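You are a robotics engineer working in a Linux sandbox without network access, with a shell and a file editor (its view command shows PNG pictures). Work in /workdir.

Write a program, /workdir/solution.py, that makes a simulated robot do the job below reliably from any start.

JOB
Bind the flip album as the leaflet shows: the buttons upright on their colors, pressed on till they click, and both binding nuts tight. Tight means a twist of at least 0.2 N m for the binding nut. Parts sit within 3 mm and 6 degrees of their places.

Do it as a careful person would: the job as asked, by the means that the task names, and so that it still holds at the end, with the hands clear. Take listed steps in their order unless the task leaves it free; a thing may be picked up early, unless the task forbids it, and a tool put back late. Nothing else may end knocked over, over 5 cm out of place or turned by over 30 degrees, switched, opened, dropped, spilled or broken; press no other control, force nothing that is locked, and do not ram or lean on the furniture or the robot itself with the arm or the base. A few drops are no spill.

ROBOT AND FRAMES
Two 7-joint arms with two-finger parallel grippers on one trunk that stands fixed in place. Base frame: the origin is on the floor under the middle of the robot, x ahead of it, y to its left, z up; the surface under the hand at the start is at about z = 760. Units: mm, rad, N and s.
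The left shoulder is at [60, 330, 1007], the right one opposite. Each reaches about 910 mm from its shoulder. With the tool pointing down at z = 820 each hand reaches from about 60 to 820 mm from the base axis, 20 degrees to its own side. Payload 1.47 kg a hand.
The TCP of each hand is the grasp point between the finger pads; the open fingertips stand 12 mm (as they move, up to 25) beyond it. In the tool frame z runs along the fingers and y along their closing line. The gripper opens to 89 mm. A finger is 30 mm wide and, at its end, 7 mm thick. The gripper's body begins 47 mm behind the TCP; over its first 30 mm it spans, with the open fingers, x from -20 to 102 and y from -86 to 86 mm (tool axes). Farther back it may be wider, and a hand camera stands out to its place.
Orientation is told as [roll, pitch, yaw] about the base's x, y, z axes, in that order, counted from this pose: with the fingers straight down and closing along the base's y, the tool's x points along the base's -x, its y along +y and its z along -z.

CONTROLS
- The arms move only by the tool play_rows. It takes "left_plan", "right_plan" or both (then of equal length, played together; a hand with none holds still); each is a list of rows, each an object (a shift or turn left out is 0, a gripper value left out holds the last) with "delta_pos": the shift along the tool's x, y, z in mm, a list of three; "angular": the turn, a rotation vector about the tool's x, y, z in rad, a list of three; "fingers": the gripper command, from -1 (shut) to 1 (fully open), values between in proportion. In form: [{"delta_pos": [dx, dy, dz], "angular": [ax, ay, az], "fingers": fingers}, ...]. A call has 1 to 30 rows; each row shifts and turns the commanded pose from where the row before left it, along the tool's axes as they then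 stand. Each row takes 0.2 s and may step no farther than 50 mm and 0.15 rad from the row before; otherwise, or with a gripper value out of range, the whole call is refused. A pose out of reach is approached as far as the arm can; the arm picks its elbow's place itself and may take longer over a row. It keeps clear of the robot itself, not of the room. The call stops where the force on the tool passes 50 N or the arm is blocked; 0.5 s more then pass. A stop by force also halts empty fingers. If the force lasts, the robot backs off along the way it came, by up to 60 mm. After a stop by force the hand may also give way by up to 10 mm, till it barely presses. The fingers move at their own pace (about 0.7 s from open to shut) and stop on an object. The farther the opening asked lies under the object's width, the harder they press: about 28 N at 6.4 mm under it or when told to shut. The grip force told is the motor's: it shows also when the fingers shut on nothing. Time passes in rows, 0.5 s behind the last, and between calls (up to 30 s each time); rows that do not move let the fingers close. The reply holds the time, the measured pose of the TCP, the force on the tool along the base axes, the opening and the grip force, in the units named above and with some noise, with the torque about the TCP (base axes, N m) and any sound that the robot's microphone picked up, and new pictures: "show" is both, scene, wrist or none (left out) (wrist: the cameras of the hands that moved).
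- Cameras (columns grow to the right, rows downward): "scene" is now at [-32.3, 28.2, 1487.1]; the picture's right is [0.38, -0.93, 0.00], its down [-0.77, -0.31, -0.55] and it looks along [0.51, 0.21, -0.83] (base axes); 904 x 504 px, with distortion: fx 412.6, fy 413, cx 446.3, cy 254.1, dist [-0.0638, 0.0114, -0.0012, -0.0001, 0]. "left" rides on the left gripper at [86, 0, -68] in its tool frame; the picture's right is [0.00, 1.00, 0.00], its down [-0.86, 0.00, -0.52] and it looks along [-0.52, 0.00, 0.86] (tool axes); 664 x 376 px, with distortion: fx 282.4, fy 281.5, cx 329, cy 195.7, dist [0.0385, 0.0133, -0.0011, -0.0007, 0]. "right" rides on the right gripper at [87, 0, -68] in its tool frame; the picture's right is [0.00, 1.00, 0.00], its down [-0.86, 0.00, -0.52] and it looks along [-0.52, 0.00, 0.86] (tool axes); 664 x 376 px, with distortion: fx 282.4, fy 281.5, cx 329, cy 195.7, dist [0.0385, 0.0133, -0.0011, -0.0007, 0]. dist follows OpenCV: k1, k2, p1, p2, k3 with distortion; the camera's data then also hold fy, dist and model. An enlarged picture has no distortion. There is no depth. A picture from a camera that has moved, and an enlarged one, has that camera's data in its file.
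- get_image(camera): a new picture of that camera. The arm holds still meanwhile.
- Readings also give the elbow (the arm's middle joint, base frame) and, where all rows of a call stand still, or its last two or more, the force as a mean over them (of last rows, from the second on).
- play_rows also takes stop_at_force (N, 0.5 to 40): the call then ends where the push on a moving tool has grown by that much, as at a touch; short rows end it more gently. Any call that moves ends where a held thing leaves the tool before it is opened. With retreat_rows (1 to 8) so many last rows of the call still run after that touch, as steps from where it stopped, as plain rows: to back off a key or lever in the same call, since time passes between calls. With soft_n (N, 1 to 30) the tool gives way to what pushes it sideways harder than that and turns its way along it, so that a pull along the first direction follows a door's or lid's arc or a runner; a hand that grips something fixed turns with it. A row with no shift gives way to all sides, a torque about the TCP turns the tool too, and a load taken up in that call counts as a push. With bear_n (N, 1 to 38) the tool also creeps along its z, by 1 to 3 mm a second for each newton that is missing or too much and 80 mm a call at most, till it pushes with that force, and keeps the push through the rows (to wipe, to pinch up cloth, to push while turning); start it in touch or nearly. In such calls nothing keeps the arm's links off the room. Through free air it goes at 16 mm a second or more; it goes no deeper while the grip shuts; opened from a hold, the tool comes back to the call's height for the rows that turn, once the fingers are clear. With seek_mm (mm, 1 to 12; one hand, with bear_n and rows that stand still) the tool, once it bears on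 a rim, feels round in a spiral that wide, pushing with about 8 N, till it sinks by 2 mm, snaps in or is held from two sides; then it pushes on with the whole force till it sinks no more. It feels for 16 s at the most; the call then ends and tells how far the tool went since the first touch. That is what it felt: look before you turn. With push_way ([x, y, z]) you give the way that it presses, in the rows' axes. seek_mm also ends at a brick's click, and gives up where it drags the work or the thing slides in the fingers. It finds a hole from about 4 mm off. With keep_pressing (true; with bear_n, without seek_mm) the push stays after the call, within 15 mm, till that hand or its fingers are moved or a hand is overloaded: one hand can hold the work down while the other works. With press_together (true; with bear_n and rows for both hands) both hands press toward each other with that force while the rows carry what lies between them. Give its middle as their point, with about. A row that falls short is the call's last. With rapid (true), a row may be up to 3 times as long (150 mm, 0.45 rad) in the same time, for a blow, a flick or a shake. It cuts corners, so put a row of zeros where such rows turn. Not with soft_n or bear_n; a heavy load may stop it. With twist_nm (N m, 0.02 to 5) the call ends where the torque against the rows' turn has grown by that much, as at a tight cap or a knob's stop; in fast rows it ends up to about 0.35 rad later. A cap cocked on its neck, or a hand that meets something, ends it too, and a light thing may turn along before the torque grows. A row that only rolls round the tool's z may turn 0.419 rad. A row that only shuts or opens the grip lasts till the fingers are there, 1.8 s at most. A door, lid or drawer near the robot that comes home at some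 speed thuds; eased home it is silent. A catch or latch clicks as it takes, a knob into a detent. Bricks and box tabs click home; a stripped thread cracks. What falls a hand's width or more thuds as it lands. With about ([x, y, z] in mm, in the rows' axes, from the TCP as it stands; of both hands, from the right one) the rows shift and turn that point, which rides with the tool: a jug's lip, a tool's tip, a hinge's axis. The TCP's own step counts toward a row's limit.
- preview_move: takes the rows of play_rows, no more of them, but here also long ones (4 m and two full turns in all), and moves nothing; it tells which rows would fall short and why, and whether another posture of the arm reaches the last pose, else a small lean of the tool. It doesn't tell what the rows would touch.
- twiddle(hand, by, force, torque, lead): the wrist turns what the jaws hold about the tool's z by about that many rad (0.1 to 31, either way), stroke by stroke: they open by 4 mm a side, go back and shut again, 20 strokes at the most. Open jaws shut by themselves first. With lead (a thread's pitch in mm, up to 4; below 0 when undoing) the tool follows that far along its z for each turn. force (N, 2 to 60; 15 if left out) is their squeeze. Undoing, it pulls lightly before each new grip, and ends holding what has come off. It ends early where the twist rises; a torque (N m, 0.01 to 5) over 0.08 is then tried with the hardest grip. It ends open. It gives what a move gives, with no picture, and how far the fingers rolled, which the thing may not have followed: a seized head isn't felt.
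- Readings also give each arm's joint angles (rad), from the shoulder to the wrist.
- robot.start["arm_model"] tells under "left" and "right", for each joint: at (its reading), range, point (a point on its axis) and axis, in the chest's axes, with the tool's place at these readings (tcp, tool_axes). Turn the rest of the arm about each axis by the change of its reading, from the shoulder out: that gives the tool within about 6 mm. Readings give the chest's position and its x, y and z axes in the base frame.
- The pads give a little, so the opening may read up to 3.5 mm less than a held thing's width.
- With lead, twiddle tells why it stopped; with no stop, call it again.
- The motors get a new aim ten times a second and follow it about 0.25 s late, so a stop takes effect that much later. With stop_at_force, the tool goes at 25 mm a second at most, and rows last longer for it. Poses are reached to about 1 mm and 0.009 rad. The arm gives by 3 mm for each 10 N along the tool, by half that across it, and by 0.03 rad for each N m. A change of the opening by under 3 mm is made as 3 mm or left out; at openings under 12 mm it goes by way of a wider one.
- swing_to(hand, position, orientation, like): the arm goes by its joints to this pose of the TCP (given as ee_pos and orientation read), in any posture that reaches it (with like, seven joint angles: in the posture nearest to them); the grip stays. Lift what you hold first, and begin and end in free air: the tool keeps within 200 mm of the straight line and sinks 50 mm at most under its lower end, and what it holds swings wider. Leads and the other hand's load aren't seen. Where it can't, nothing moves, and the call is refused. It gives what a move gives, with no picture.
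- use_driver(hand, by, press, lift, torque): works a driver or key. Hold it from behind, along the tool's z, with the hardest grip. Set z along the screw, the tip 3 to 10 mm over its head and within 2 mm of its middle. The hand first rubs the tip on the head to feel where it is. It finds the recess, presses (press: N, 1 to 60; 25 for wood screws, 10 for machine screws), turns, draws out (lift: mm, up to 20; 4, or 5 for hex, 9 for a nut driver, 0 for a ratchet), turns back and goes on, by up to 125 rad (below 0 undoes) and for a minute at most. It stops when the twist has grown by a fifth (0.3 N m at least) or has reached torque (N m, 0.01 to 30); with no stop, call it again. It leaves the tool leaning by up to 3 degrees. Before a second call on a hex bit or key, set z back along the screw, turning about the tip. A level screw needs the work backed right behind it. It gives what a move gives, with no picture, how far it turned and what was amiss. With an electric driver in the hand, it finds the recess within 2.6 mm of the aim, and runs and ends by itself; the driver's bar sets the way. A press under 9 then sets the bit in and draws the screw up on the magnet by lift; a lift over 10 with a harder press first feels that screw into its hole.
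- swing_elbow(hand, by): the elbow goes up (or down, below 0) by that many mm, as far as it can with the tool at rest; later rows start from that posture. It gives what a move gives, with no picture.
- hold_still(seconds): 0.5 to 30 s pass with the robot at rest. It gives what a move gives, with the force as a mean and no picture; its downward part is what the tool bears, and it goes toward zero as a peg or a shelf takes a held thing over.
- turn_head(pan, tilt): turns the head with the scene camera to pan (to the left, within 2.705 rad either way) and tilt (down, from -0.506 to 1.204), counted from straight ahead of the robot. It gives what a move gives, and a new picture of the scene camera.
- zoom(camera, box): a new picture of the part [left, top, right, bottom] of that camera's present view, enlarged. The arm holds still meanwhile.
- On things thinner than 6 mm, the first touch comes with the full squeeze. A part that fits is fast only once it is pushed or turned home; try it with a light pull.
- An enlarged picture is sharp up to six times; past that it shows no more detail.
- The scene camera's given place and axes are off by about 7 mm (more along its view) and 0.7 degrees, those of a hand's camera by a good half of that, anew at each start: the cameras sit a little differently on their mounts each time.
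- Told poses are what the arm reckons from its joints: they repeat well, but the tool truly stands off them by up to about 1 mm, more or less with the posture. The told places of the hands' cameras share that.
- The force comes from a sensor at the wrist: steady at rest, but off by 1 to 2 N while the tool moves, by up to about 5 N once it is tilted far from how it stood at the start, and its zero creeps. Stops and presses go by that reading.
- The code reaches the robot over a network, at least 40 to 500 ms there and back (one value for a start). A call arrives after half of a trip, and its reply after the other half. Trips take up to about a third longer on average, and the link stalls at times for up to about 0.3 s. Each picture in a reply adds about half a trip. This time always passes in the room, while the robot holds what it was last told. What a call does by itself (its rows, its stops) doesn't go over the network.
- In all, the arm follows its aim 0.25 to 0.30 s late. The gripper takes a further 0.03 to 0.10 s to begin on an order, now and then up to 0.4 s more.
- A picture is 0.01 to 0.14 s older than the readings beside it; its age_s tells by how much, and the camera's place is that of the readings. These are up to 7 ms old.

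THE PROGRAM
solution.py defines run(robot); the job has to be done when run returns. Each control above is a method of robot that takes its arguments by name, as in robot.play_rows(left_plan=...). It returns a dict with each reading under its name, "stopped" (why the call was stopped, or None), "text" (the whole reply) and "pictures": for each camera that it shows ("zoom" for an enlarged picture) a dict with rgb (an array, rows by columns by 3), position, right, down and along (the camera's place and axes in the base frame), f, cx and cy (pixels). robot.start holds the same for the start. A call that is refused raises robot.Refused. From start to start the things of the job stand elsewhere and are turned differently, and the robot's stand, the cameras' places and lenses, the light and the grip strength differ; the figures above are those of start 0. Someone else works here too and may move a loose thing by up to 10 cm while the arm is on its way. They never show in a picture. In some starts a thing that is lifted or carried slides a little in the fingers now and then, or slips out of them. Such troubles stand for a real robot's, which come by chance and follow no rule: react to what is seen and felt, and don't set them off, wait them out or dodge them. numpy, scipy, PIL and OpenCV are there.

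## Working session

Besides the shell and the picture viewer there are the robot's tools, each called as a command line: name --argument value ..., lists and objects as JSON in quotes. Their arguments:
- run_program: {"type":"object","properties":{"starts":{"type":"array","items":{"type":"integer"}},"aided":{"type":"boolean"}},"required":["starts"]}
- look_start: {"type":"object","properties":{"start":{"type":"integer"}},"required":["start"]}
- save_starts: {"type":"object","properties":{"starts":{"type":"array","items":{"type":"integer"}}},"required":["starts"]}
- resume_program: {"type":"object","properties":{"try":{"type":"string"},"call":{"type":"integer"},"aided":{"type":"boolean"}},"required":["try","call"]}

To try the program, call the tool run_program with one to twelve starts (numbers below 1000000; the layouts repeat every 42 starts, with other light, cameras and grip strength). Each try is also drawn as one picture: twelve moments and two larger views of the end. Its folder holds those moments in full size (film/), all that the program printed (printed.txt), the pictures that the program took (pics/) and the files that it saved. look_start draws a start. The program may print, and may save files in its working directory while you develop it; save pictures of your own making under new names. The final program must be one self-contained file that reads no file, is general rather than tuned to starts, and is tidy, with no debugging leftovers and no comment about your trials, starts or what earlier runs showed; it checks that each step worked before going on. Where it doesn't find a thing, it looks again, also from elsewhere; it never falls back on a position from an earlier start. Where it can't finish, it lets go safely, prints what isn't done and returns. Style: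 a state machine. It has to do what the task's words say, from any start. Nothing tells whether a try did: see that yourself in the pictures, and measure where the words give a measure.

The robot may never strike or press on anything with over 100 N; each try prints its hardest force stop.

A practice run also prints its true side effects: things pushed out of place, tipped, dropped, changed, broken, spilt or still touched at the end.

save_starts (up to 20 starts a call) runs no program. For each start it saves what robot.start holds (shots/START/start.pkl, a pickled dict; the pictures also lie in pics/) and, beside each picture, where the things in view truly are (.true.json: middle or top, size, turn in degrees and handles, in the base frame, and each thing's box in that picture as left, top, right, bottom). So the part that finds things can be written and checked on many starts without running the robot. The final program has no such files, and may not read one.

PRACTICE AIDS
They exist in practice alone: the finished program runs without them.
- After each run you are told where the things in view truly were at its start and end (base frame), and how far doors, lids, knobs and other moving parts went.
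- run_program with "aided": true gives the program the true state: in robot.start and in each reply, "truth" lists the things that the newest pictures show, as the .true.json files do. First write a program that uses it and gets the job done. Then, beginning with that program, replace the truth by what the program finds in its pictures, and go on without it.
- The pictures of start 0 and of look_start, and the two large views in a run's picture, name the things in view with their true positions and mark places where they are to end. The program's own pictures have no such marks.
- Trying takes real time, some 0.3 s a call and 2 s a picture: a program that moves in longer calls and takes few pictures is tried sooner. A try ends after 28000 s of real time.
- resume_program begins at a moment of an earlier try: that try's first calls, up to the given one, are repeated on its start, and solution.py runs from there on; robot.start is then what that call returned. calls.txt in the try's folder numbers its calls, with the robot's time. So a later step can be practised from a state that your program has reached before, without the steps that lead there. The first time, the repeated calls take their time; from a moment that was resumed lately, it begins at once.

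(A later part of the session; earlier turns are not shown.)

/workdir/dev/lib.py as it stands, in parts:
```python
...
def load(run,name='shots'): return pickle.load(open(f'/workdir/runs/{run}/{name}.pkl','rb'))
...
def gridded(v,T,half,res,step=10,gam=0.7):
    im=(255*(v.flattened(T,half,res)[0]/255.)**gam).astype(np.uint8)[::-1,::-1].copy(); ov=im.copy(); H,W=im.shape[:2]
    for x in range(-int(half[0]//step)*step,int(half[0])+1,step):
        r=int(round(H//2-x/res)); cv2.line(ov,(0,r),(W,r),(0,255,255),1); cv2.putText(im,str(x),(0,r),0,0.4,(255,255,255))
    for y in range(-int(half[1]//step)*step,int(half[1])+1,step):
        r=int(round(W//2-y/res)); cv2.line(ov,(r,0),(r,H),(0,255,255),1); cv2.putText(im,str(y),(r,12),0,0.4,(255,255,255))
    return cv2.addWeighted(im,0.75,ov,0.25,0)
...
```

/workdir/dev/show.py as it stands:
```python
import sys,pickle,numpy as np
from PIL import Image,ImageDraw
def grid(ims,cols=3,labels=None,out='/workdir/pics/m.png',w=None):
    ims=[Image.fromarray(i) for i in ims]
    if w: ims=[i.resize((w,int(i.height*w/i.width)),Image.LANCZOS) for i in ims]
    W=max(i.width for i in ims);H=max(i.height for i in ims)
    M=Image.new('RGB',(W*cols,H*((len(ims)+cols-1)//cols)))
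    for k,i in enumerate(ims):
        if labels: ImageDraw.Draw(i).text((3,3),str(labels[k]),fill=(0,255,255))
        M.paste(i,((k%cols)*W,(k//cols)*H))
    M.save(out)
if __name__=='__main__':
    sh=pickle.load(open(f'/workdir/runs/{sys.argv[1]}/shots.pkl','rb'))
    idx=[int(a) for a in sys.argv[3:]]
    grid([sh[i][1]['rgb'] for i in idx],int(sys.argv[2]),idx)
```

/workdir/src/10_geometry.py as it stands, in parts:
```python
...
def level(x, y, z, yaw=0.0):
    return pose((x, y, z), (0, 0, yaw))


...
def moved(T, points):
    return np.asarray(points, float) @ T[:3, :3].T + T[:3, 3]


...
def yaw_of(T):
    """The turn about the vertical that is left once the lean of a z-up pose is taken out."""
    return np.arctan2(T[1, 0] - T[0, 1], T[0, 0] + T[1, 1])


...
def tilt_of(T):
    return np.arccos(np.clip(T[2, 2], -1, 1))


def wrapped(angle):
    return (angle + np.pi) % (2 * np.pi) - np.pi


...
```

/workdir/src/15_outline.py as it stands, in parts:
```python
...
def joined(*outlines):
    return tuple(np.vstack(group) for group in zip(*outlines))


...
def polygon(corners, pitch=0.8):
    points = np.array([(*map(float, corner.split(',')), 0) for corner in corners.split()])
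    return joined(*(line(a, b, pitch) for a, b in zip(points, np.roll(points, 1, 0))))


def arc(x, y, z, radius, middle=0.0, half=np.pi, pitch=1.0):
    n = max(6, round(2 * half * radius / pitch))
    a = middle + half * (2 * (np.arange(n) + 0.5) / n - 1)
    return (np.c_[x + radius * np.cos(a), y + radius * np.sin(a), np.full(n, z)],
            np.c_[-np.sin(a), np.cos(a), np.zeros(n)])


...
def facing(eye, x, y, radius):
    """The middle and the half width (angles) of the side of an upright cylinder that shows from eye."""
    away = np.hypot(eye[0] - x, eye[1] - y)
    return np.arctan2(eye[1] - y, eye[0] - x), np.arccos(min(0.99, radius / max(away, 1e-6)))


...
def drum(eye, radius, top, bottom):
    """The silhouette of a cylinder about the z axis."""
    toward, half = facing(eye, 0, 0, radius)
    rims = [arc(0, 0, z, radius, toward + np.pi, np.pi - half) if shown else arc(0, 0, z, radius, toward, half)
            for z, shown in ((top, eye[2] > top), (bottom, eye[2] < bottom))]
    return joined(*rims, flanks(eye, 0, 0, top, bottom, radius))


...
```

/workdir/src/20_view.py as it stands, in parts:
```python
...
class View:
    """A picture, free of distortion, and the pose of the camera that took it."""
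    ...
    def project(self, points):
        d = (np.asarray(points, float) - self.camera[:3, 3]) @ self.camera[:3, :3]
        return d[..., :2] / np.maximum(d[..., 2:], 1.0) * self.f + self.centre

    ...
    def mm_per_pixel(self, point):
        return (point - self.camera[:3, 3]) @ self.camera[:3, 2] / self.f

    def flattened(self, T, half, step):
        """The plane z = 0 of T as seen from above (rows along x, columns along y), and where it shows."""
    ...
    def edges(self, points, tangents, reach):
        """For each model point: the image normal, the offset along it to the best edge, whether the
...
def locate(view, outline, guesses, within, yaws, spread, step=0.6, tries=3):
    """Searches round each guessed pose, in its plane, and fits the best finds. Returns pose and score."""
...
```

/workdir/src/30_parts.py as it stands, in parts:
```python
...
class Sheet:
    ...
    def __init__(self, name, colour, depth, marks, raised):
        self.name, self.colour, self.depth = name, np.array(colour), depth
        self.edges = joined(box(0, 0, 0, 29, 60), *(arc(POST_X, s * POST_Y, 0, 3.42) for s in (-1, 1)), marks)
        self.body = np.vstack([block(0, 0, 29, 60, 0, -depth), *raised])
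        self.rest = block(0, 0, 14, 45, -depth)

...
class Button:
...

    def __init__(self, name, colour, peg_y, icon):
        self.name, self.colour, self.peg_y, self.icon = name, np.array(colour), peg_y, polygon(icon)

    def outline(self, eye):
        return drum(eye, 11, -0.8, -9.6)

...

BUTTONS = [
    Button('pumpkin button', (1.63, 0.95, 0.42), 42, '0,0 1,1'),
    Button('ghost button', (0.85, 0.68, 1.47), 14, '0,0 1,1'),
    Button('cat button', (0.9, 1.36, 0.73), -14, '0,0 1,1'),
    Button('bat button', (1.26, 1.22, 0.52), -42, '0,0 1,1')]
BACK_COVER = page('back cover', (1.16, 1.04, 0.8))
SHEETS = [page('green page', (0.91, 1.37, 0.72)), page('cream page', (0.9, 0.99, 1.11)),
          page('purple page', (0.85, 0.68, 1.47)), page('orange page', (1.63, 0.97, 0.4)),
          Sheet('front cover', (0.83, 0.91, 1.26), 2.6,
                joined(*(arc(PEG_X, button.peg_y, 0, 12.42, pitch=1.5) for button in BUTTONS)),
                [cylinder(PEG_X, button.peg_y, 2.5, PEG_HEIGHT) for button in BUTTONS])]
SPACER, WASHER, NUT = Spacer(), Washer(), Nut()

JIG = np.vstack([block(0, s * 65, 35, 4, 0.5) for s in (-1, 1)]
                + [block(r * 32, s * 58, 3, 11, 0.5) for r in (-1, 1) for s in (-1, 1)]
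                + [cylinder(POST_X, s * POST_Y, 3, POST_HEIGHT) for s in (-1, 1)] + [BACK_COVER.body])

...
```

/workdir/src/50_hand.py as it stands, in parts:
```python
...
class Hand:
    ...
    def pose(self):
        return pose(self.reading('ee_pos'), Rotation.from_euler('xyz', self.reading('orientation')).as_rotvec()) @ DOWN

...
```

View /workdir/pics/m.png

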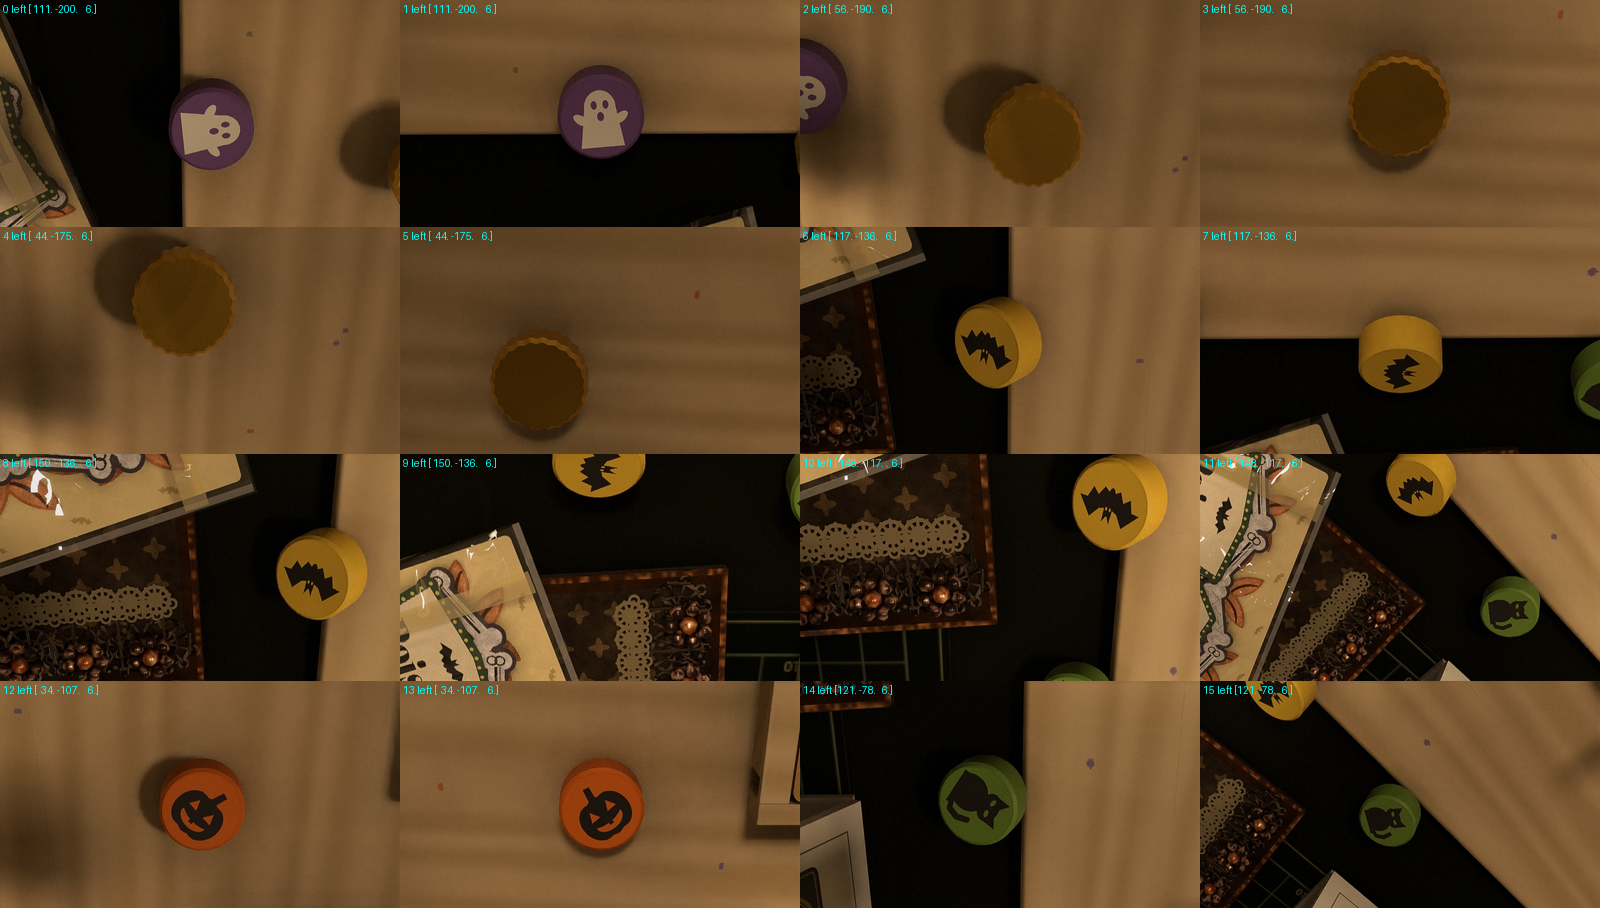

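```bash
cd /workdir && cat > dev/u2.py <<'E'
from lib import *
ims=[];lab=[];store={}
for s in (0,1,2,3,5,6,7,9,11,12,13,17):
    d=load(f'015_start{s}','data'); B=d['B']
    for hn,c,pic,rd in d['looks']:
        for t in d['truth']:
            if 'button' in t['name'] and t['tilt']==0 and np.hypot(*(c[:2,3]-t['centre'][:2]))<9:
                v=View(pic,d['cal'][hn]); T0=level(*t['centre'][:2],t['centre'][2]+5,np.radians(t['yaw']+90))
                T,q=locate(v,lambda e:drum(e,11,-0.8,-9.6),[T0],3,[0],(2,2,0.01,1e-4,1e-4,1e-4),step=0.4)
                D=np.linalg.inv(level(*T0[:3,3]))@T
                print(s,hn,t['name'],round(q,2),D[:3,3])
                store.setdefault(t['name'],[]).append((v,T,q))
pickle.dump(store,open('/tmp/btn.pkl','wb'))
E
cd dev && python u2.py | awk 'NR%3==0'
```

```text
0 left bat button 0.96 [-0.06 -0.42 -0.  ]
1 left ghost button 0.97 [-0.1   0.25 -0.  ]
2 left cat button 0.86 [ 0.15 -0.66 -0.  ]
2 left pumpkin button 1.0 [ 0.13 -0.27  0.  ]
3 left bat button 0.85 [-0.6  -0.56 -0.  ]
5 left cat button 0.82 [ 0.17  0.07 -0.  ]
6 left bat button 0.95 [-0.05  0.09 -0.  ]
7 right cat button 0.81 [1.36 0.36 0.  ]
9 left pumpkin button 0.95 [ 0.65 -1.2   0.  ]
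9 left cat button 0.9 [-0.18 -0.39 -0.  ]
11 left pumpkin button 0.55 [-0.38 -0.55  0.  ]
11 left bat button 0.75 [-0.46  0.06 -0.  ]
12 left cat button 0.9 [ 0.36 -0.44 -0.  ]
12 left ghost button 0.98 [ 1.13 -0.27 -0.  ]
13 left cat button 0.9 [-1.48 -0.93 -0.  ]
17 right bat button 0.94 [0.76 0.84 0.  ]
```

```bash
cd /workdir && cat > dev/u3.py <<'E'
from lib import *
store=pickle.load(open('/tmp/btn.pkl','rb'))
out=[]
avg={}
for n,L in store.items():
    L=[l for l in L if l[2]>0.8]
    F=[]
    for v,T,q in L:
        f=v.flattened(T,(12,12),0.04)[0].astype(np.float32).mean(2)
        yy,xx=np.mgrid[-300:301,-300:301]; r=np.hypot(xx,yy)*0.04
        base=np.median(f[(r>9)&(r<9.6)]); ic=np.percentile(f[r<7],85 if 'ghost' in n else 15)
        F.append(np.clip((f-base)/(ic-base),-.3,1.3).astype(np.float32))
    ref=F[0]; A=[]; Ws=[]
    for it in range(2):
        A=[];Ws=[]
        for f in F:
            W=np.eye(2,3,dtype=np.float32)
            _,W=cv2.findTransformECC(ref,f,W,cv2.MOTION_EUCLIDEAN,(3,60,1e-6),(r<9.5).astype(np.uint8),9)
            Ws.append(np.vstack([W,[0,0,1]]))
        Wm=np.mean(Ws,0)
        A=[cv2.warpAffine(f,(W@np.linalg.inv(Wm))[:2],f.shape[::-1],flags=cv2.INTER_LINEAR+cv2.WARP_INVERSE_MAP) for f,W in zip(F,Ws)]
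        ref=np.mean(A,0)
    sh=np.array([(W@np.linalg.inv(Wm)@[300,300,1])[:2]-300 for W in Ws])*0.04
    print(n,len(L),'shift sd',sh.std(0),'rot sd',np.degrees(np.std([W[1,0] for W in Ws])))
    avg[n]=ref
    m=((ref>0.5)&(r<9.5)).astype(np.uint8)
    cs,_=cv2.findContours(m,cv2.RETR_LIST,cv2.CHAIN_APPROX_NONE)
    im=np.dstack([np.clip(ref*180+40,0,255).astype(np.uint8)]*3).copy()
    for c in cs:
        if cv2.contourArea(c)<300: continue
        p=cv2.approxPolyDP(c,4.0,True)
        cv2.polylines(im,[p],True,(255,0,0),1)
        print('   ',' '.join(f'{(b-300)*0.04:.1f},{(a-300)*0.04:.1f}' for a,b in p[:,0]))
    out.append(im[::-1,::-1].copy())
pickle.dump(avg,open('/tmp/avg.pkl','wb'))
grid(out,4,w=420)
E
cd dev && python u3.py
```

```text
ghost button 12 shift sd [0.05 0.05] rot sd 0.17702441240320738
    2.6,-1.7 2.6,-1.2 3.6,-0.7 4.4,-0.9 4.8,-1.3 4.8,-1.7 3.9,-2.2 3.2,-2.2
    2.6,1.3 2.6,1.7 3.4,2.2 4.2,2.2 4.8,1.7 4.7,1.1 3.8,0.7 3.1,0.8
    -0.6,-0.1 -0.2,0.6 0.6,0.9 1.6,0.6 1.9,0.0 1.6,-0.6 0.8,-0.9 -0.2,-0.6
    -7.5,5.4 -7.3,-5.7 -1.5,-4.6 -0.2,-6.4 1.1,-6.9 1.7,-6.3 1.2,-4.2 4.4,-3.8 5.9,-3.0 7.0,-1.6 7.4,0.2 6.6,2.2 5.6,3.2 4.5,3.7 1.1,4.2 1.6,5.8 1.2,6.8 0.6,6.8 -0.2,6.4 -1.5,4.6 -7.2,5.5
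bat button 11 shift sd [0.05 0.05] rot sd 0.1395857777732202
    -0.2,-8.3 4.1,-4.6 1.3,-2.4 0.9,-1.2 4.2,-1.0 2.7,-0.2 2.8,0.3 4.2,1.0 0.9,1.2 1.3,2.4 4.1,4.6 -0.2,8.2 -0.4,6.2 -3.1,5.1 -1.9,3.4 -4.1,2.1 -3.4,0.9 -4.4,0.1 -4.2,-0.5 -3.4,-0.9 -4.1,-2.2 -1.8,-3.5 -3.1,-5.2 -0.3,-6.3
pumpkin button 7 shift sd [0.05 0.04] rot sd 0.2615853189818328
    -0.9,-3.9 -0.9,-1.3 1.6,-2.6 1.6,-2.8
    -1.0,1.4 -0.9,3.9 1.6,2.6 -0.7,1.3
    -3.2,-4.0 -4.4,-3.4 -5.1,-2.4 -5.5,-1.1 -5.6,0.1 -5.4,1.8 -4.6,3.2 -3.6,3.9 -2.8,3.9 -3.5,0.7 -4.2,0.5 -4.2,-0.6 -3.5,-0.7 -3.3,-2.2 -2.7,-3.8
    -6.8,3.9 -6.8,1.6 -7.4,-0.1 -6.8,-1.7 -6.8,-3.9 -5.4,-5.7 -4.1,-6.4 -1.9,-6.9 0.9,-6.4 2.3,-5.6 3.5,-4.1 3.7,-2.7 3.6,-1.7 3.9,-1.1 7.0,-1.6 7.2,-0.0 4.0,0.8 3.6,1.6 3.4,4.1 2.2,5.6 0.8,6.4 -0.7,6.8 -3.2,6.7 -5.4,5.7
cat button 13 shift sd [0.08 0.05] rot sd 0.2284386095789279
    3.1,2.5 2.7,3.0 2.7,3.8 3.0,4.3 3.6,4.6 3.9,3.5 3.7,2.9
    3.3,-1.0 2.7,-0.1 2.7,0.6 3.0,1.1 3.7,0.8 3.9,-0.5 3.6,-0.9
    -7.4,-3.9 -6.5,-4.1 -6.1,-5.5 -5.8,-6.0 -2.7,-6.9 0.6,-5.5 0.8,-4.9 0.6,-4.2 0.1,-4.0 -2.8,-5.0 -4.9,-4.4 -5.4,-2.8 -3.6,-3.2 -1.8,-3.1 -0.3,-2.3 0.8,-1.0 1.8,-1.9 2.6,-2.3 7.2,-2.2 5.6,0.4 5.6,3.2 7.3,5.7 2.6,5.9 1.8,5.5 0.9,4.6 -0.3,6.0 -2.4,6.8 -4.1,6.8 -6.0,6.1 -7.3,6.1
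```

View /workdir/pics/m.png

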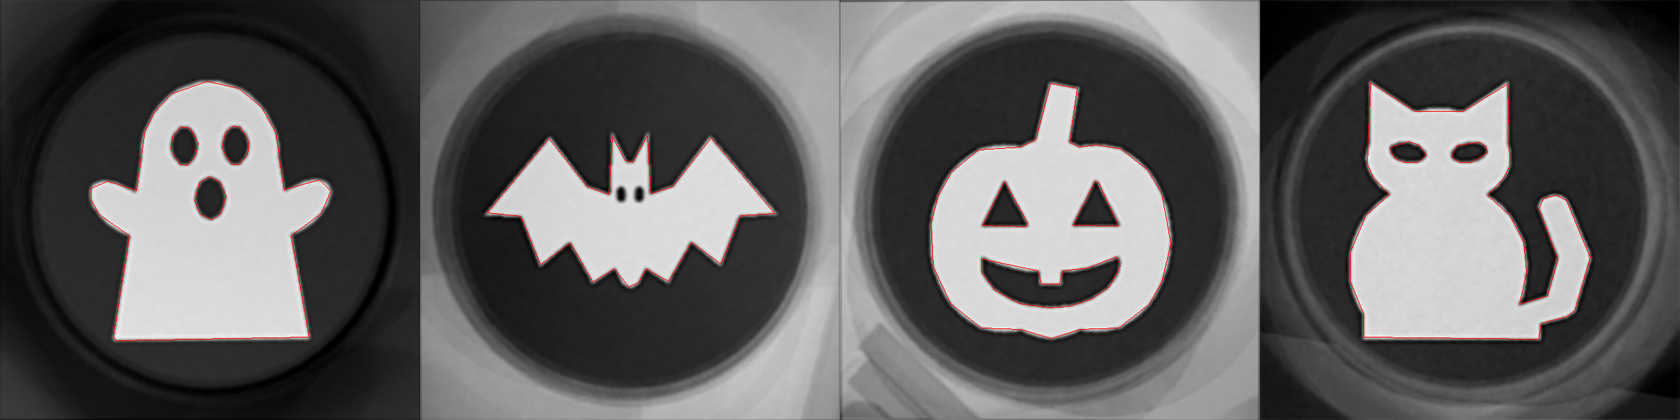

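```bash
cd /workdir && python - <<'E'
import re
s=open('src/30_parts.py').read()
old=s[s.index("BUTTONS = ["):s.index("BACK_COVER =")]
new='''BUTTONS = [
    Button('pumpkin button', (1.63, 0.95, 0.42), 42,
           '-6.8,3.9 -6.8,1.6 -7.4,0 -6.8,-1.6 -6.8,-3.9 -5.4,-5.7 -3.7,-6.6 -1.9,-6.85 0.9,-6.4 2.3,-5.6 3.5,-4.1 '
           '3.6,-1.7 3.9,-1.1 7,-1.6 7.2,0 4,0.8 3.6,1.7 3.5,4.1 2.3,5.6 0.9,6.4 -1.9,6.85 -3.7,6.6 -5.4,5.7',
           '-0.95,-3.95 -0.95,-1.3 1.7,-2.65', '-0.95,3.95 -0.95,1.3 1.7,2.65'),
    Button('ghost button', (0.85, 0.68, 1.47), 14,
           '-7.4,5.55 -7.4,-5.55 -1.5,-4.6 -0.2,-6.4 1.1,-6.9 1.7,-6.3 1.15,-4.2 4.4,-3.75 5.8,-3.1 7,-1.6 7.4,0 '
           '7,1.6 5.8,3.1 4.4,3.75 1.15,4.2 1.7,6.3 1.1,6.9 -0.2,6.4 -1.5,4.6'),
    Button('cat button', (0.9, 1.36, 0.73), -14,
           '-7.4,-3.9 -6.5,-4.1 -5.9,-5.9 -2.7,-6.9 0.7,-5.5 0.5,-4 -2.8,-5 -4.9,-4.4 -5.4,-2.8 -3.6,-3.2 -1.8,-3.1 '
           '-0.3,-2.3 0.8,-1 2.4,-2.3 7.3,-2.2 5.6,0.4 5.6,3.2 7.3,5.8 2.4,5.9 0.9,4.6 -0.3,6 -2.4,6.8 -4.1,6.8 '
           '-6,6.1 -7.4,6.1'),
    Button('bat button', (1.26, 1.22, 0.52), -42,
           '-0.25,-8.3 4.1,-4.6 1.3,-2.4 0.9,-1.2 4.2,-1 2.6,0 4.2,1 0.9,1.2 1.3,2.4 4.1,4.6 -0.25,8.3 -0.35,6.25 '
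           '-3.1,5.15 -1.85,3.45 -4.1,2.15 -3.4,0.9 -4.5,0 -3.4,-0.9 -4.1,-2.15 -1.85,-3.45 -3.1,-5.15 -0.35,-6.25')]
'''
s=s.replace(old,new)
s=s.replace('''    def __init__(self, name, colour, peg_y, icon):
        self.name, self.colour, self.peg_y, self.icon = name, np.array(colour), peg_y, polygon(icon)

    def outline(self, eye):
        return drum(eye, 11, -0.8, -9.6)''','''    def __init__(self, name, colour, peg_y, *icon):
        self.name, self.colour, self.peg_y = name, np.array(colour), peg_y
        self.icon = joined(*map(polygon, icon))

    def outline(self, eye):
        return joined(drum(eye, 11, -0.8, -9.6), self.icon)''')
open('src/30_parts.py','w').write(s)
E
cat > dev/u4.py <<'E'
from lib import *
# profile of the button: look at the flank in side views of leaning ones
ims=[];lab=[]
K={b.name:b for b in BUTTONS}
res=[]
for s in (0,1,2,3,5,6,7,9,11,12,13,17):
    d=load(f'015_start{s}','data'); B=d['B']
    for hn,c,pic,rd in d['looks']:
        for t in d['truth']:
            if 'button' in t['name'] and np.hypot(*(c[:2,3]-t['centre'][:2]))<9:
                v=View(pic,d['cal'][hn]); k=K[t['name']]; t0=time.time()
                mid=np.array([*c[:2,3],770.])
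                G=[pose(mid,l)@level(0,0,5) for l in [(0,0,0)]+[0.48*np.array([np.cos(a),np.sin(a),0]) for a in np.arange(4)*np.pi/2]]
                T,q=locate(v,k.outline,G,9,np.radians(np.arange(0,360,10)),(2,2,2,.2,.2,.1),step=0.5)
                cen=moved(T,(0,0,-5))
                print(s,hn,t['name'][:5],round(q,2),cen-t['centre'],'tilt',round(np.degrees(tilt_of(T)),1),t['tilt'],'yaw',round(np.degrees(wrapped(yaw_of(T)-np.radians(t['yaw']+90))),1),round(time.time()-t0,2))
                res.append((s,hn,v,k,T,q,t))
pickle.dump(res,open('/tmp/btn2.pkl','wb'))
E
cd dev && python u4.py
```

```text
0 left pumpk 0.97 [-0.13  0.49 -0.6 ] tilt 26.4 26 yaw -2.0 0.58
0 left pumpk 0.94 [-0.22  0.72  0.13] tilt 25.2 26 yaw -1.9 0.56
0 left ghost 0.99 [-0.09 -0.31  0.45] tilt 0.2 0 yaw 0.3 0.54
0 left ghost 0.99 [-0.49  0.07 -0.31] tilt 0.2 0 yaw 0.3 0.52
0 left bat b 0.97 [-0.05 -0.33 -0.19] tilt 0.5 0 yaw -0.0 0.55
0 left bat b 0.94 [-0.06  0.25  0.15] tilt 0.1 0 yaw 0.1 0.56
1 left ghost 0.97 [0.72 0.42 0.35] tilt 0.1 0 yaw 0.1 0.56
1 left ghost 0.98 [-0.09  0.25  0.01] tilt 0.2 0 yaw 0.1 0.55
1 left bat b 0.98 [-0.59 -0.31 -0.26] tilt 36.4 36 yaw 2.9 0.55
1 left bat b 0.97 [0.58 1.08 0.42] tilt 35.4 36 yaw 2.7 0.56
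1 left pumpk 0.95 [-0.14  0.66 -0.04] tilt 0.3 0 yaw 0.0 0.55
1 left pumpk 0.93 [ 1.05  0.43 -0.84] tilt 0.2 0 yaw 0.2 0.6
1 left cat b 0.96 [-0.21  0.12  0.72] tilt 18.5 18 yaw -1.3 0.57
1 left cat b 0.96 [0.2  0.16 0.22] tilt 18.9 18 yaw -1.2 0.54
2 left cat b 0.92 [ 0.16 -0.73  0.25] tilt 0.5 0 yaw -0.3 0.53
2 left cat b 0.93 [ 0.08 -0.18  0.24] tilt 0.2 0 yaw -0.3 0.52
2 left pumpk 0.99 [ 0.06 -0.95  1.3 ] tilt 0.3 0 yaw -0.1 0.51
2 left pumpk 0.99 [-0.26 -0.29  1.05] tilt 0.4 0 yaw -0.1 0.54
2 left ghost 0.98 [-0.27 -1.15  0.38] tilt 26.9 27 yaw -2.7 0.51
2 left ghost 0.93 [-0.71 -0.57  0.86] tilt 25.8 27 yaw -2.8 0.52
2 left bat b 0.98 [ 0.62 -0.67  0.41] tilt 26.6 26 yaw -0.2 0.55
2 left bat b 0.97 [0.44 0.17 0.54] tilt 26.4 26 yaw -0.7 0.55
3 left ghost 0.98 [-0.69 -0.75 -0.39] tilt 36.4 36 yaw 5.3 0.55
3 left ghost 0.96 [-1.22 -0.4  -0.53] tilt 35.9 36 yaw 5.3 0.56
3 left pumpk 0.95 [-0.87  0.04 -1.05] tilt 0.4 0 yaw 0.5 0.54
3 left pumpk 0.96 [-0.82 -0.05 -1.45] tilt 0.6 0 yaw 0.6 0.54
3 left cat b 0.96 [-0.53 -0.11  0.45] tilt 22.5 22 yaw 0.6 0.52
3 left cat b 0.97 [-0.53  0.29  0.75] tilt 22.9 22 yaw 0.6 0.52
3 left bat b 0.94 [-0.56 -0.2  -0.97] tilt 0.7 0 yaw 0.3 0.53
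3 left bat b 0.91 [-0.53  0.13 -1.48] tilt 0.9 0 yaw 0.4 0.53
5 left pumpk 0.98 [-0.18 -0.84  0.81] tilt 22.5 23 yaw 1.9 0.54
5 left pumpk 0.95 [ 0.67 -0.38  1.1 ] tilt 23.9 23 yaw 1.8 0.54
5 left cat b 0.92 [ 0.31 -0.64 -0.13] tilt 0.5 0 yaw -0.4 0.53
5 left cat b 0.9 [ 0.31  0.07 -0.4 ] tilt 0.5 0 yaw -0.3 0.55
6 right ghost 0.98 [ 0.1  -1.13 -0.07] tilt 29.4 30 yaw 3.0 0.53
6 right ghost 0.91 [ 0.05 -0.52 -0.56] tilt 30.1 30 yaw 3.1 0.55
6 left cat b 0.93 [-0.05  0.46 -0.09] tilt 0.1 0 yaw -0.2 0.52
6 left cat b 0.94 [ 0.53  0.42 -0.36] tilt 0.3 0 yaw -0.2 0.55
6 left bat b 0.97 [-0.03  0.22 -0.29] tilt 0.0 0 yaw 0.0 0.55
6 left bat b 0.95 [-0.29 -0.42 -0.69] tilt 0.2 0 yaw 0.0 0.56
7 right cat b 0.89 [2.04 0.5  1.5 ] tilt 0.7 0 yaw 0.3 0.56
7 right cat b 0.9 [1.77 0.28 1.35] tilt 0.5 0 yaw 0.3 0.53
7 right pumpk 0.95 [ 2.25 -0.08  2.59] tilt 30.9 31 yaw 4.2 0.52
7 right pumpk 0.96 [2.46 0.11 3.04] tilt 31.2 31 yaw 4.3 0.55
7 left ghost 0.96 [ 0.1  -0.82  0.01] tilt 35.4 35 yaw -6.0 0.55
7 left ghost 0.98 [-1.17 -0.02  0.08] tilt 34.7 35 yaw -6.2 0.54
7 right bat b 0.97 [ 1.8  -0.65  2.17] tilt 31.2 31 yaw -1.5 0.53
7 right bat b 0.98 [2.24 0.95 3.49] tilt 31.0 31 yaw -1.4 0.52
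9 left bat b 0.96 [ 0.41 -1.03 -0.26] tilt 0.8 0 yaw 0.1 0.51
9 left bat b 0.95 [ 0.72 -0.58  0.04] tilt 0.2 0 yaw 0.1 0.51
9 left pumpk 0.97 [ 0.63 -1.51  0.85] tilt 0.7 0 yaw 0.5 0.51
9 left pumpk 1.0 [-0.3  -0.28  0.57] tilt 0.5 0 yaw 0.4 0.52
9 left cat b 0.92 [ 0.43 -1.11 -0.07] tilt 1.0 0 yaw 0.1 0.51
9 left cat b 0.95 [-0.03 -0.38 -0.33] tilt 0.3 0 yaw 0.2 0.52
9 left ghost 0.99 [ 0.53 -1.24  0.35] tilt 0.5 0 yaw 0.5 0.52
9 left ghost 0.97 [-0.07  0.28  0.97] tilt 0.4 0 yaw 0.4 0.51
11 left pumpk 0.95 [-0.31 -1.16  2.  ] tilt 0.6 0 yaw 0.2 0.52
11 left pumpk 0.97 [-1.2   0.06  1.57] tilt 0.9 0 yaw 0.1 0.53
11 left bat b 0.92 [-0.24 -0.57 -0.73] tilt 1.1 0 yaw 0.4 0.51
11 left bat b 0.89 [-0.01  0.12 -1.17] tilt 0.8 0 yaw 0.4 0.52
11 left ghost 0.8 [-0.07 -0.5  -0.44] tilt 0.4 0 yaw 0.7 0.52
11 left ghost 0.87 [-0.29  0.32  0.07] tilt 0.7 0 yaw 0.9 0.52
12 right bat b 0.98 [-0.23 -0.71 -0.24] tilt 31.8 31 yaw 3.9 0.53
12 right bat b 0.98 [ 0.04 -0.7  -0.38] tilt 31.8 31 yaw 3.8 0.54
12 left cat b 0.93 [ 0.38 -0.26 -0.42] tilt 0.7 0 yaw -0.1 0.51
12 left cat b 0.89 [-0.01 -0.09 -0.63] tilt 0.6 0 yaw -0.1 0.53
12 left pumpk 0.98 [ 0.66 -1.26 -0.07] tilt 32.8 33 yaw 2.5 0.55
12 left pumpk 0.98 [ 0.02 -0.49 -0.33] tilt 32.3 33 yaw 2.4 0.54
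12 left ghost 0.95 [ 0.29 -0.5  -0.09] tilt 0.4 0 yaw 0.4 0.55
12 left ghost 0.98 [ 1.05 -0.27 -0.17] tilt 0.2 0 yaw 0.5 0.55
13 left bat b 0.98 [-1.81 -0.63 -0.26] tilt 23.7 24 yaw 1.2 0.55
13 left bat b 0.99 [-2.44  0.15  0.69] tilt 23.2 24 yaw 1.4 0.55
13 right ghost 0.95 [ 0.39  0.14 -0.07] tilt 0.4 0 yaw 0.4 0.54
13 right ghost 0.92 [ 0.32  0.37 -0.1 ] tilt 0.4 0 yaw 0.5 0.56
13 left cat b 0.93 [-1.47 -0.84 -0.17] tilt 0.4 0 yaw 0.3 0.57
13 left cat b 0.9 [-1.53  0.2  -0.05] tilt 0.6 0 yaw 0.4 0.55
13 left pumpk 0.99 [-0.95 -0.65  0.67] tilt 22.3 22 yaw 1.5 0.52
13 left pumpk 0.98 [ 0.02 -0.4   0.29] tilt 23.4 22 yaw 1.4 0.54
17 right ghost 0.98 [ 1.4  -0.71  1.6 ] tilt 24.8 26 yaw -0.1 0.56
17 right ghost 0.95 [ 1.67 -0.02  1.73] tilt 25.7 26 yaw -0.0 0.53
17 right bat b 0.9 [0.74 0.39 1.16] tilt 0.7 0 yaw 0.4 0.53
17 right bat b 0.96 [0.93 0.83 0.67] tilt 0.7 0 yaw 0.3 0.55
```

```bash
cd /workdir && cat > dev/u5.py <<'E'
from lib import *
ims=[];lab=[]
for s in (0,1,2,3,5,6,7,9,11,12,13,17):
    d=load(f'015_start{s}','data'); B=d['B']
    for i,(hn,c,pic,rd) in enumerate(d['looks']):
        if i%2 or c[2,3]>790: continue
        if any('button' in t['name'] and np.hypot(*(c[:2,3]-t['centre'][:2]))<14 for t in d['truth']): continue
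        if c[0,3]-B[0,3]>138: continue
        ims.append((255*(pic['rgb'][:,130:540]/255.)**.75).astype(np.uint8)); lab.append(f'{s}.{i} {np.round(c[:2,3]-B[:2,3])}')
print(len(ims))
grid(ims,8,lab,w=200)
E
cd dev && python u5.py
```

```text
49
```

View /workdir/pics/m.png

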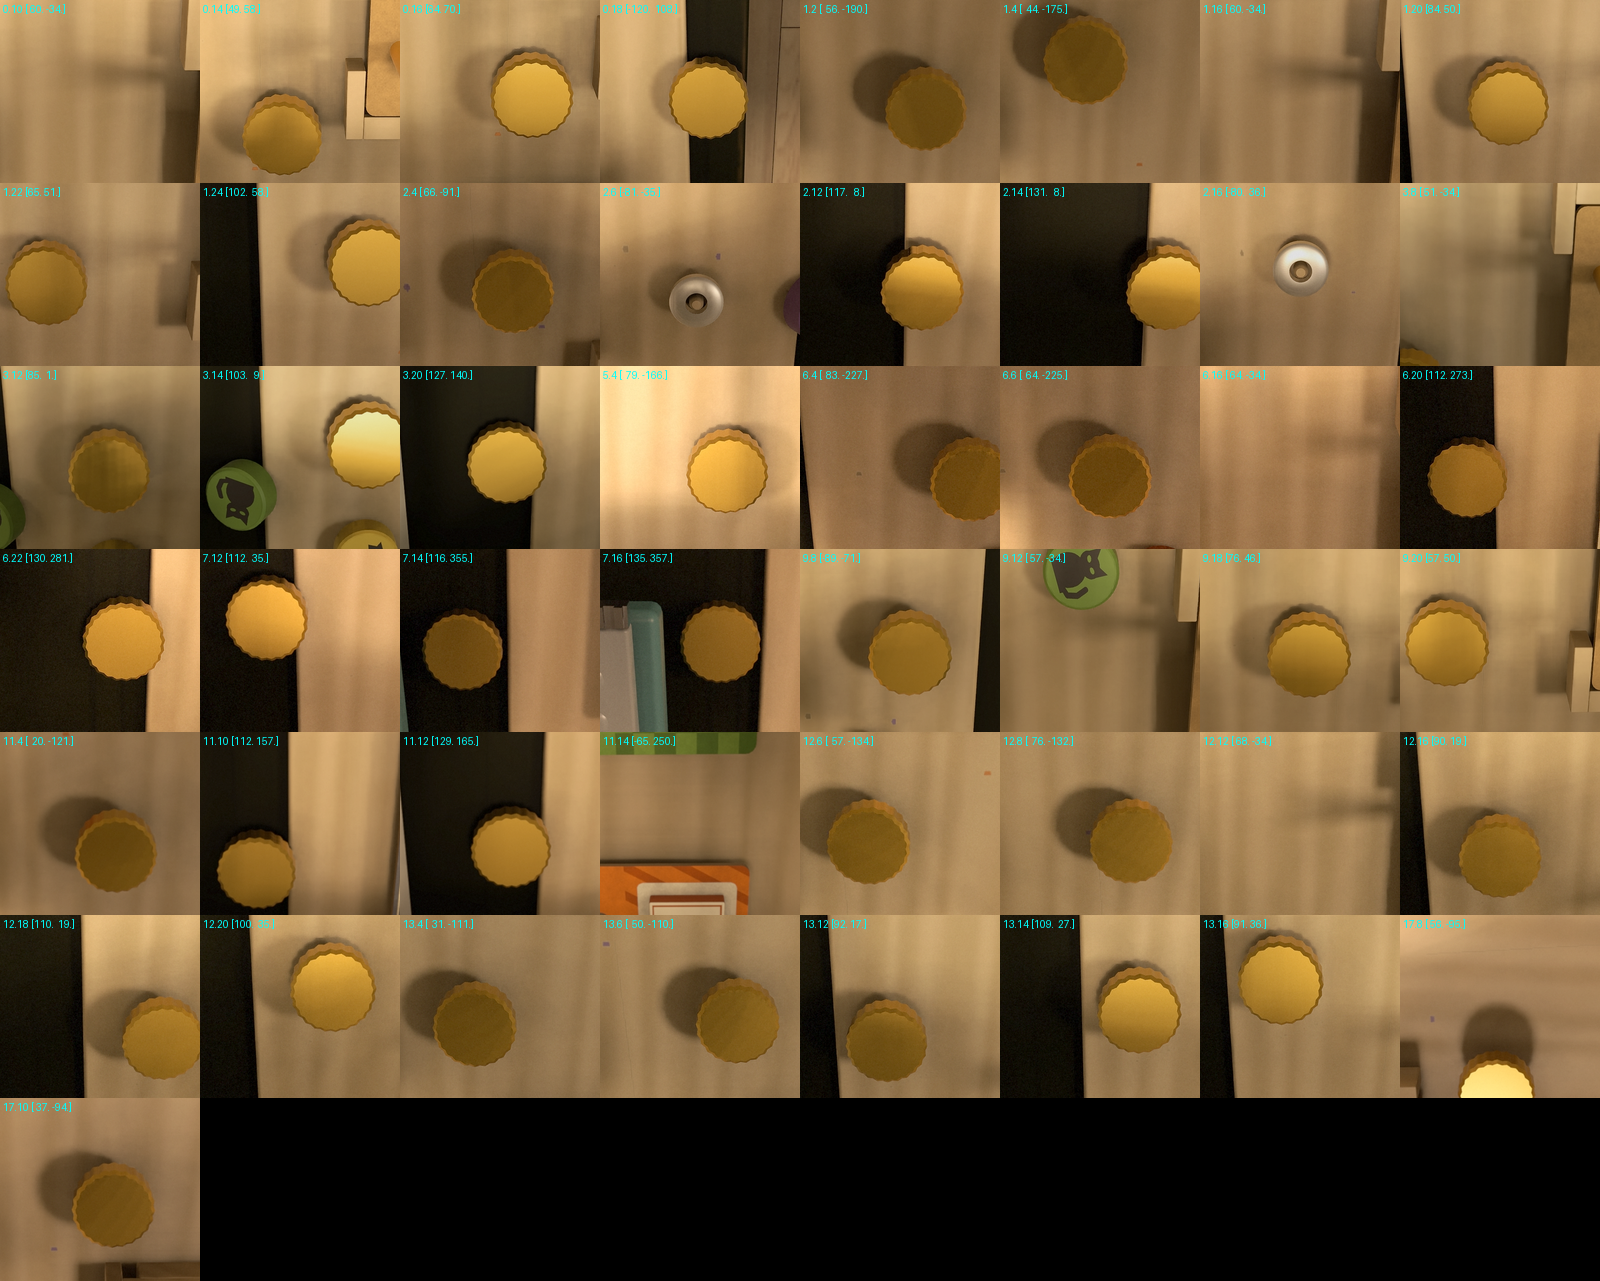

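```bash
cd /workdir && cat > dev/u6.py <<'E'
from lib import *
ims=[]
for s,i,z in ((0,16,786),(5,4,786),(7,12,780),(13,16,786),(9,20,786),(1,2,786)):
    d=load(f'015_start{s}','data'); hn,c,pic,rd=d['looks'][i]; v=View(pic,d['cal'][hn])
    T,q=locate(v,lambda e:arc(0,0,0,11.4),[level(*c[:2,3],z)],18,[0],(2,2,0.01,1e-4,1e-4,1e-4),step=0.8)
    print(s,q,T[:3,3], moved(np.linalg.inv(T),v.camera[:3,3]))
    ims.append(gridded(v,T,(19,19),0.075,step=5))
grid(ims,3)
E
cd dev && python u6.py
```

```text
0 0.5090759595235189 [529.92 246.43 786.  ] [  5.89 -59.12 167.98]
5 0.5358994801839193 [711.96 -83.69 786.  ] [ -8.27  62.08 167.57]
7 0.4533280266655816 [697.52   3.07 780.  ] [-14.89 -51.39 171.54]
13 0.5047171910603842 [720.86 152.95 786.  ] [ -8.25 -55.19 167.61]
9 0.47681713104248047 [497.81 223.56 786.  ] [-13.79 -66.22 167.79]
1 0.47780995898776585 [523.59 -10.23 786.  ] [  8.52 -63.71 169.82]
```

View /workdir/pics/m.png

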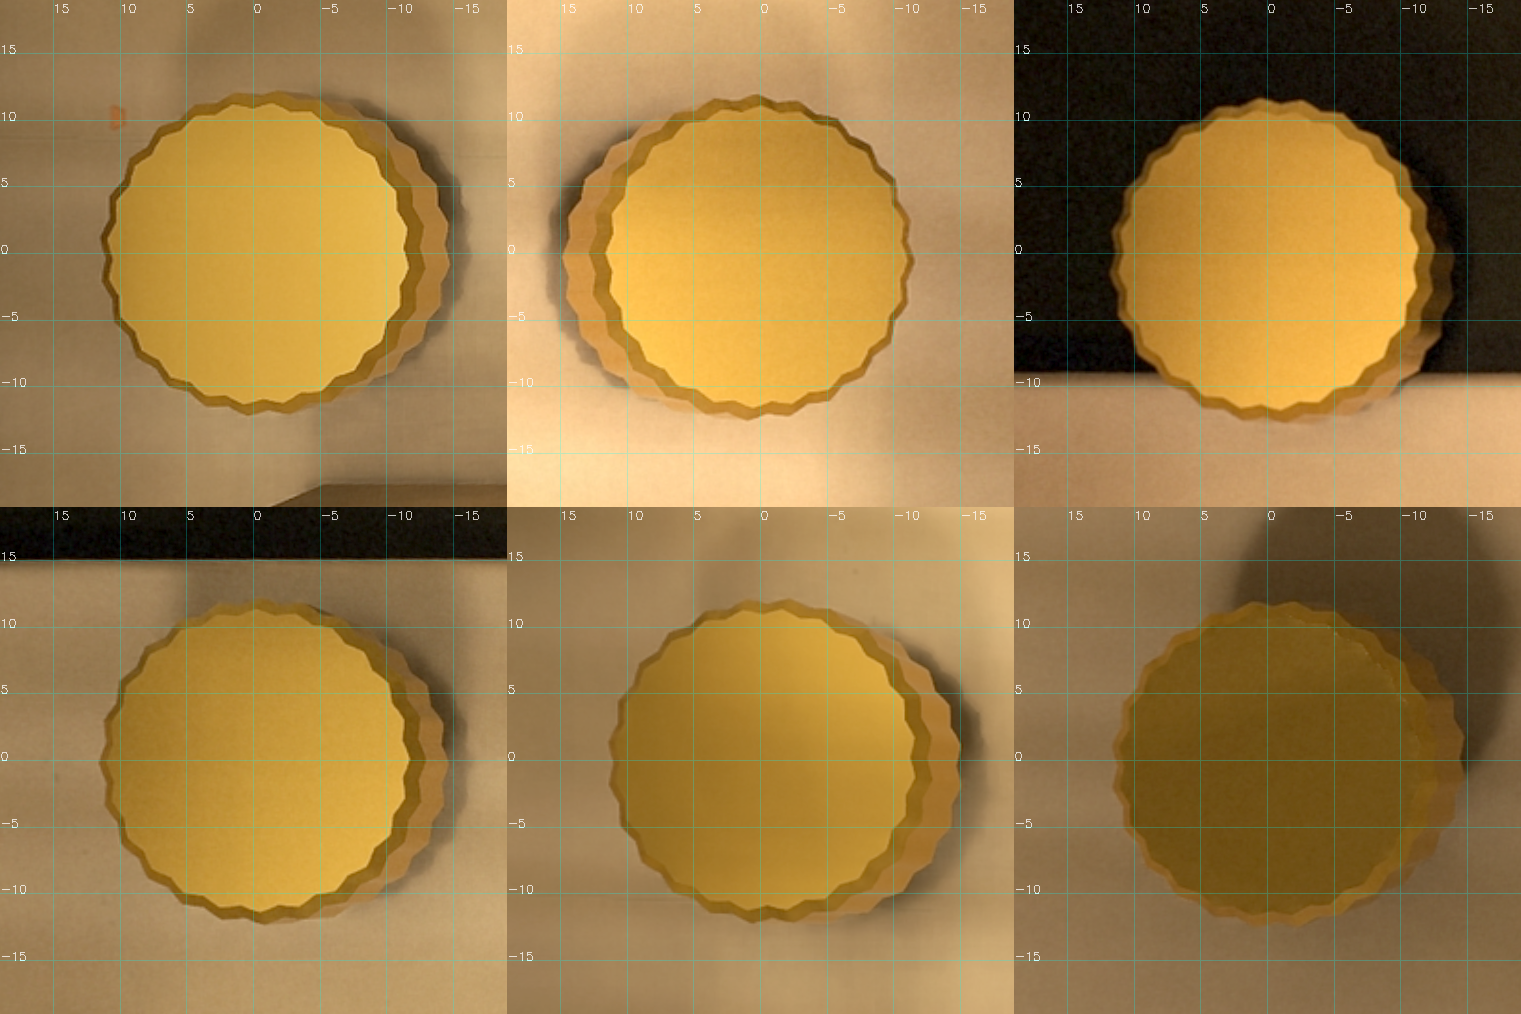

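```bash
cd /workdir && cat > dev/u7.py <<'E'
from lib import *
from scipy.optimize import minimize
V=[]
for s,i,z in ((0,16,786),(5,4,786),(7,12,780),(13,16,786),(9,20,786),(12,20,786),(3,20,780)):
    d=load(f'015_start{s}','data'); hn,c,pic,rd=d['looks'][i]; v=View(pic,d['cal'][hn])
    T,q=locate(v,lambda e:arc(0,0,0,11.2),[level(*c[:2,3],z)],18,[0],(2,2,0.01,1e-4,1e-4,1e-4),step=0.8)
    V.append((v,T))
v,T=V[0]
P,t=arc(0,0,0,11.1,pitch=0.2)
n,off,sh,cl=v.edges(moved(T,P),t,4)
F=np.abs(np.fft.rfft(off)); print(np.argsort(-F)[:5])
def star(z,r1,r2,N,mid=0,half=np.pi):
    a=np.arange(2*N+1)*np.pi/N; r=np.where(np.arange(2*N+1)%2,r2,r1); p=np.c_[r*np.cos(a),r*np.sin(a),0*a+z]
    m=(p[1:]+p[:-1])/2; t=np.diff(p,axis=0); t/=np.linalg.norm(t,axis=1,keepdims=True)
    k=np.abs(wrapped(a[1:]-mid))<=half+1e-6
    return m[k],t[k]
N=int(np.argsort(-F[10:])[0]+10); print(N)
for v,T in V:
    U,q=locate(v,lambda e:star(0,11.4,10.9,N),[T],1.5,np.arange(6)*2*np.pi/N/6,(2,2,0.01,1e-4,1e-4,.1),step=0.2)
    e=moved(np.linalg.inv(U),v.camera[:3,3]); tw,hf=facing(e,0,0,12)
    def res(o,reach=3):
        P,t=o; n,off,sh,cl=v.edges(moved(U,P),t@U[:3,:3].T,reach)
        out=v.project(moved(U,P*[1.01,1.01,1]))-v.project(moved(U,P))
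        return np.median(off*np.sign((n*out).sum(1)))*v.mm_per_pixel(U[:3,3])
    print(round(q,2),'top',round(res(star(0,11.4,10.9,N)),2),'far',round(res(star(-1,12.3,11.75,N,tw+np.pi,1)),2),'side',round(res(star(-1,12.3,11.75,N,tw+np.pi/2,.4)),2),round(res(star(-1,12.3,11.75,N,tw-np.pi/2,.4)),2),'near',round(res(star(-1,12.3,11.75,N,tw,.8)),2),'bot',round(res(star(-7,12.3,11.75,N,tw,.8),5),2))
sh=load('010_start0')
ims=[(255*(sh[i][1]['rgb']/255.)**.6).astype(np.uint8) for i in (0,3,9,10,11,12)]
grid(ims,3,w=560)
E
cd dev && python u7.py
```

```text
[24  0  2 23 25]
24
0.99 top -0.01 far 0.07 side 0.07 0.08 near 0.09 bot 0.33
0.99 top -0.02 far 0.04 side 0.08 0.07 near 0.08 bot 0.37
0.98 top -0.05 far 0.09 side 0.13 -0.01 near 0.07 bot 0.3
0.98 top 0.02 far 0.08 side 0.08 0.11 near 0.1 bot 0.36
0.92 top -0.01 far 0.05 side 0.08 0.09 near 0.09 bot 0.4
0.96 top 0.0 far 0.06 side 0.09 0.09 near 0.07 bot 0.34
0.99 top 0.0 far 0.11 side 0.16 0.06 near 0.13 bot 0.37
```

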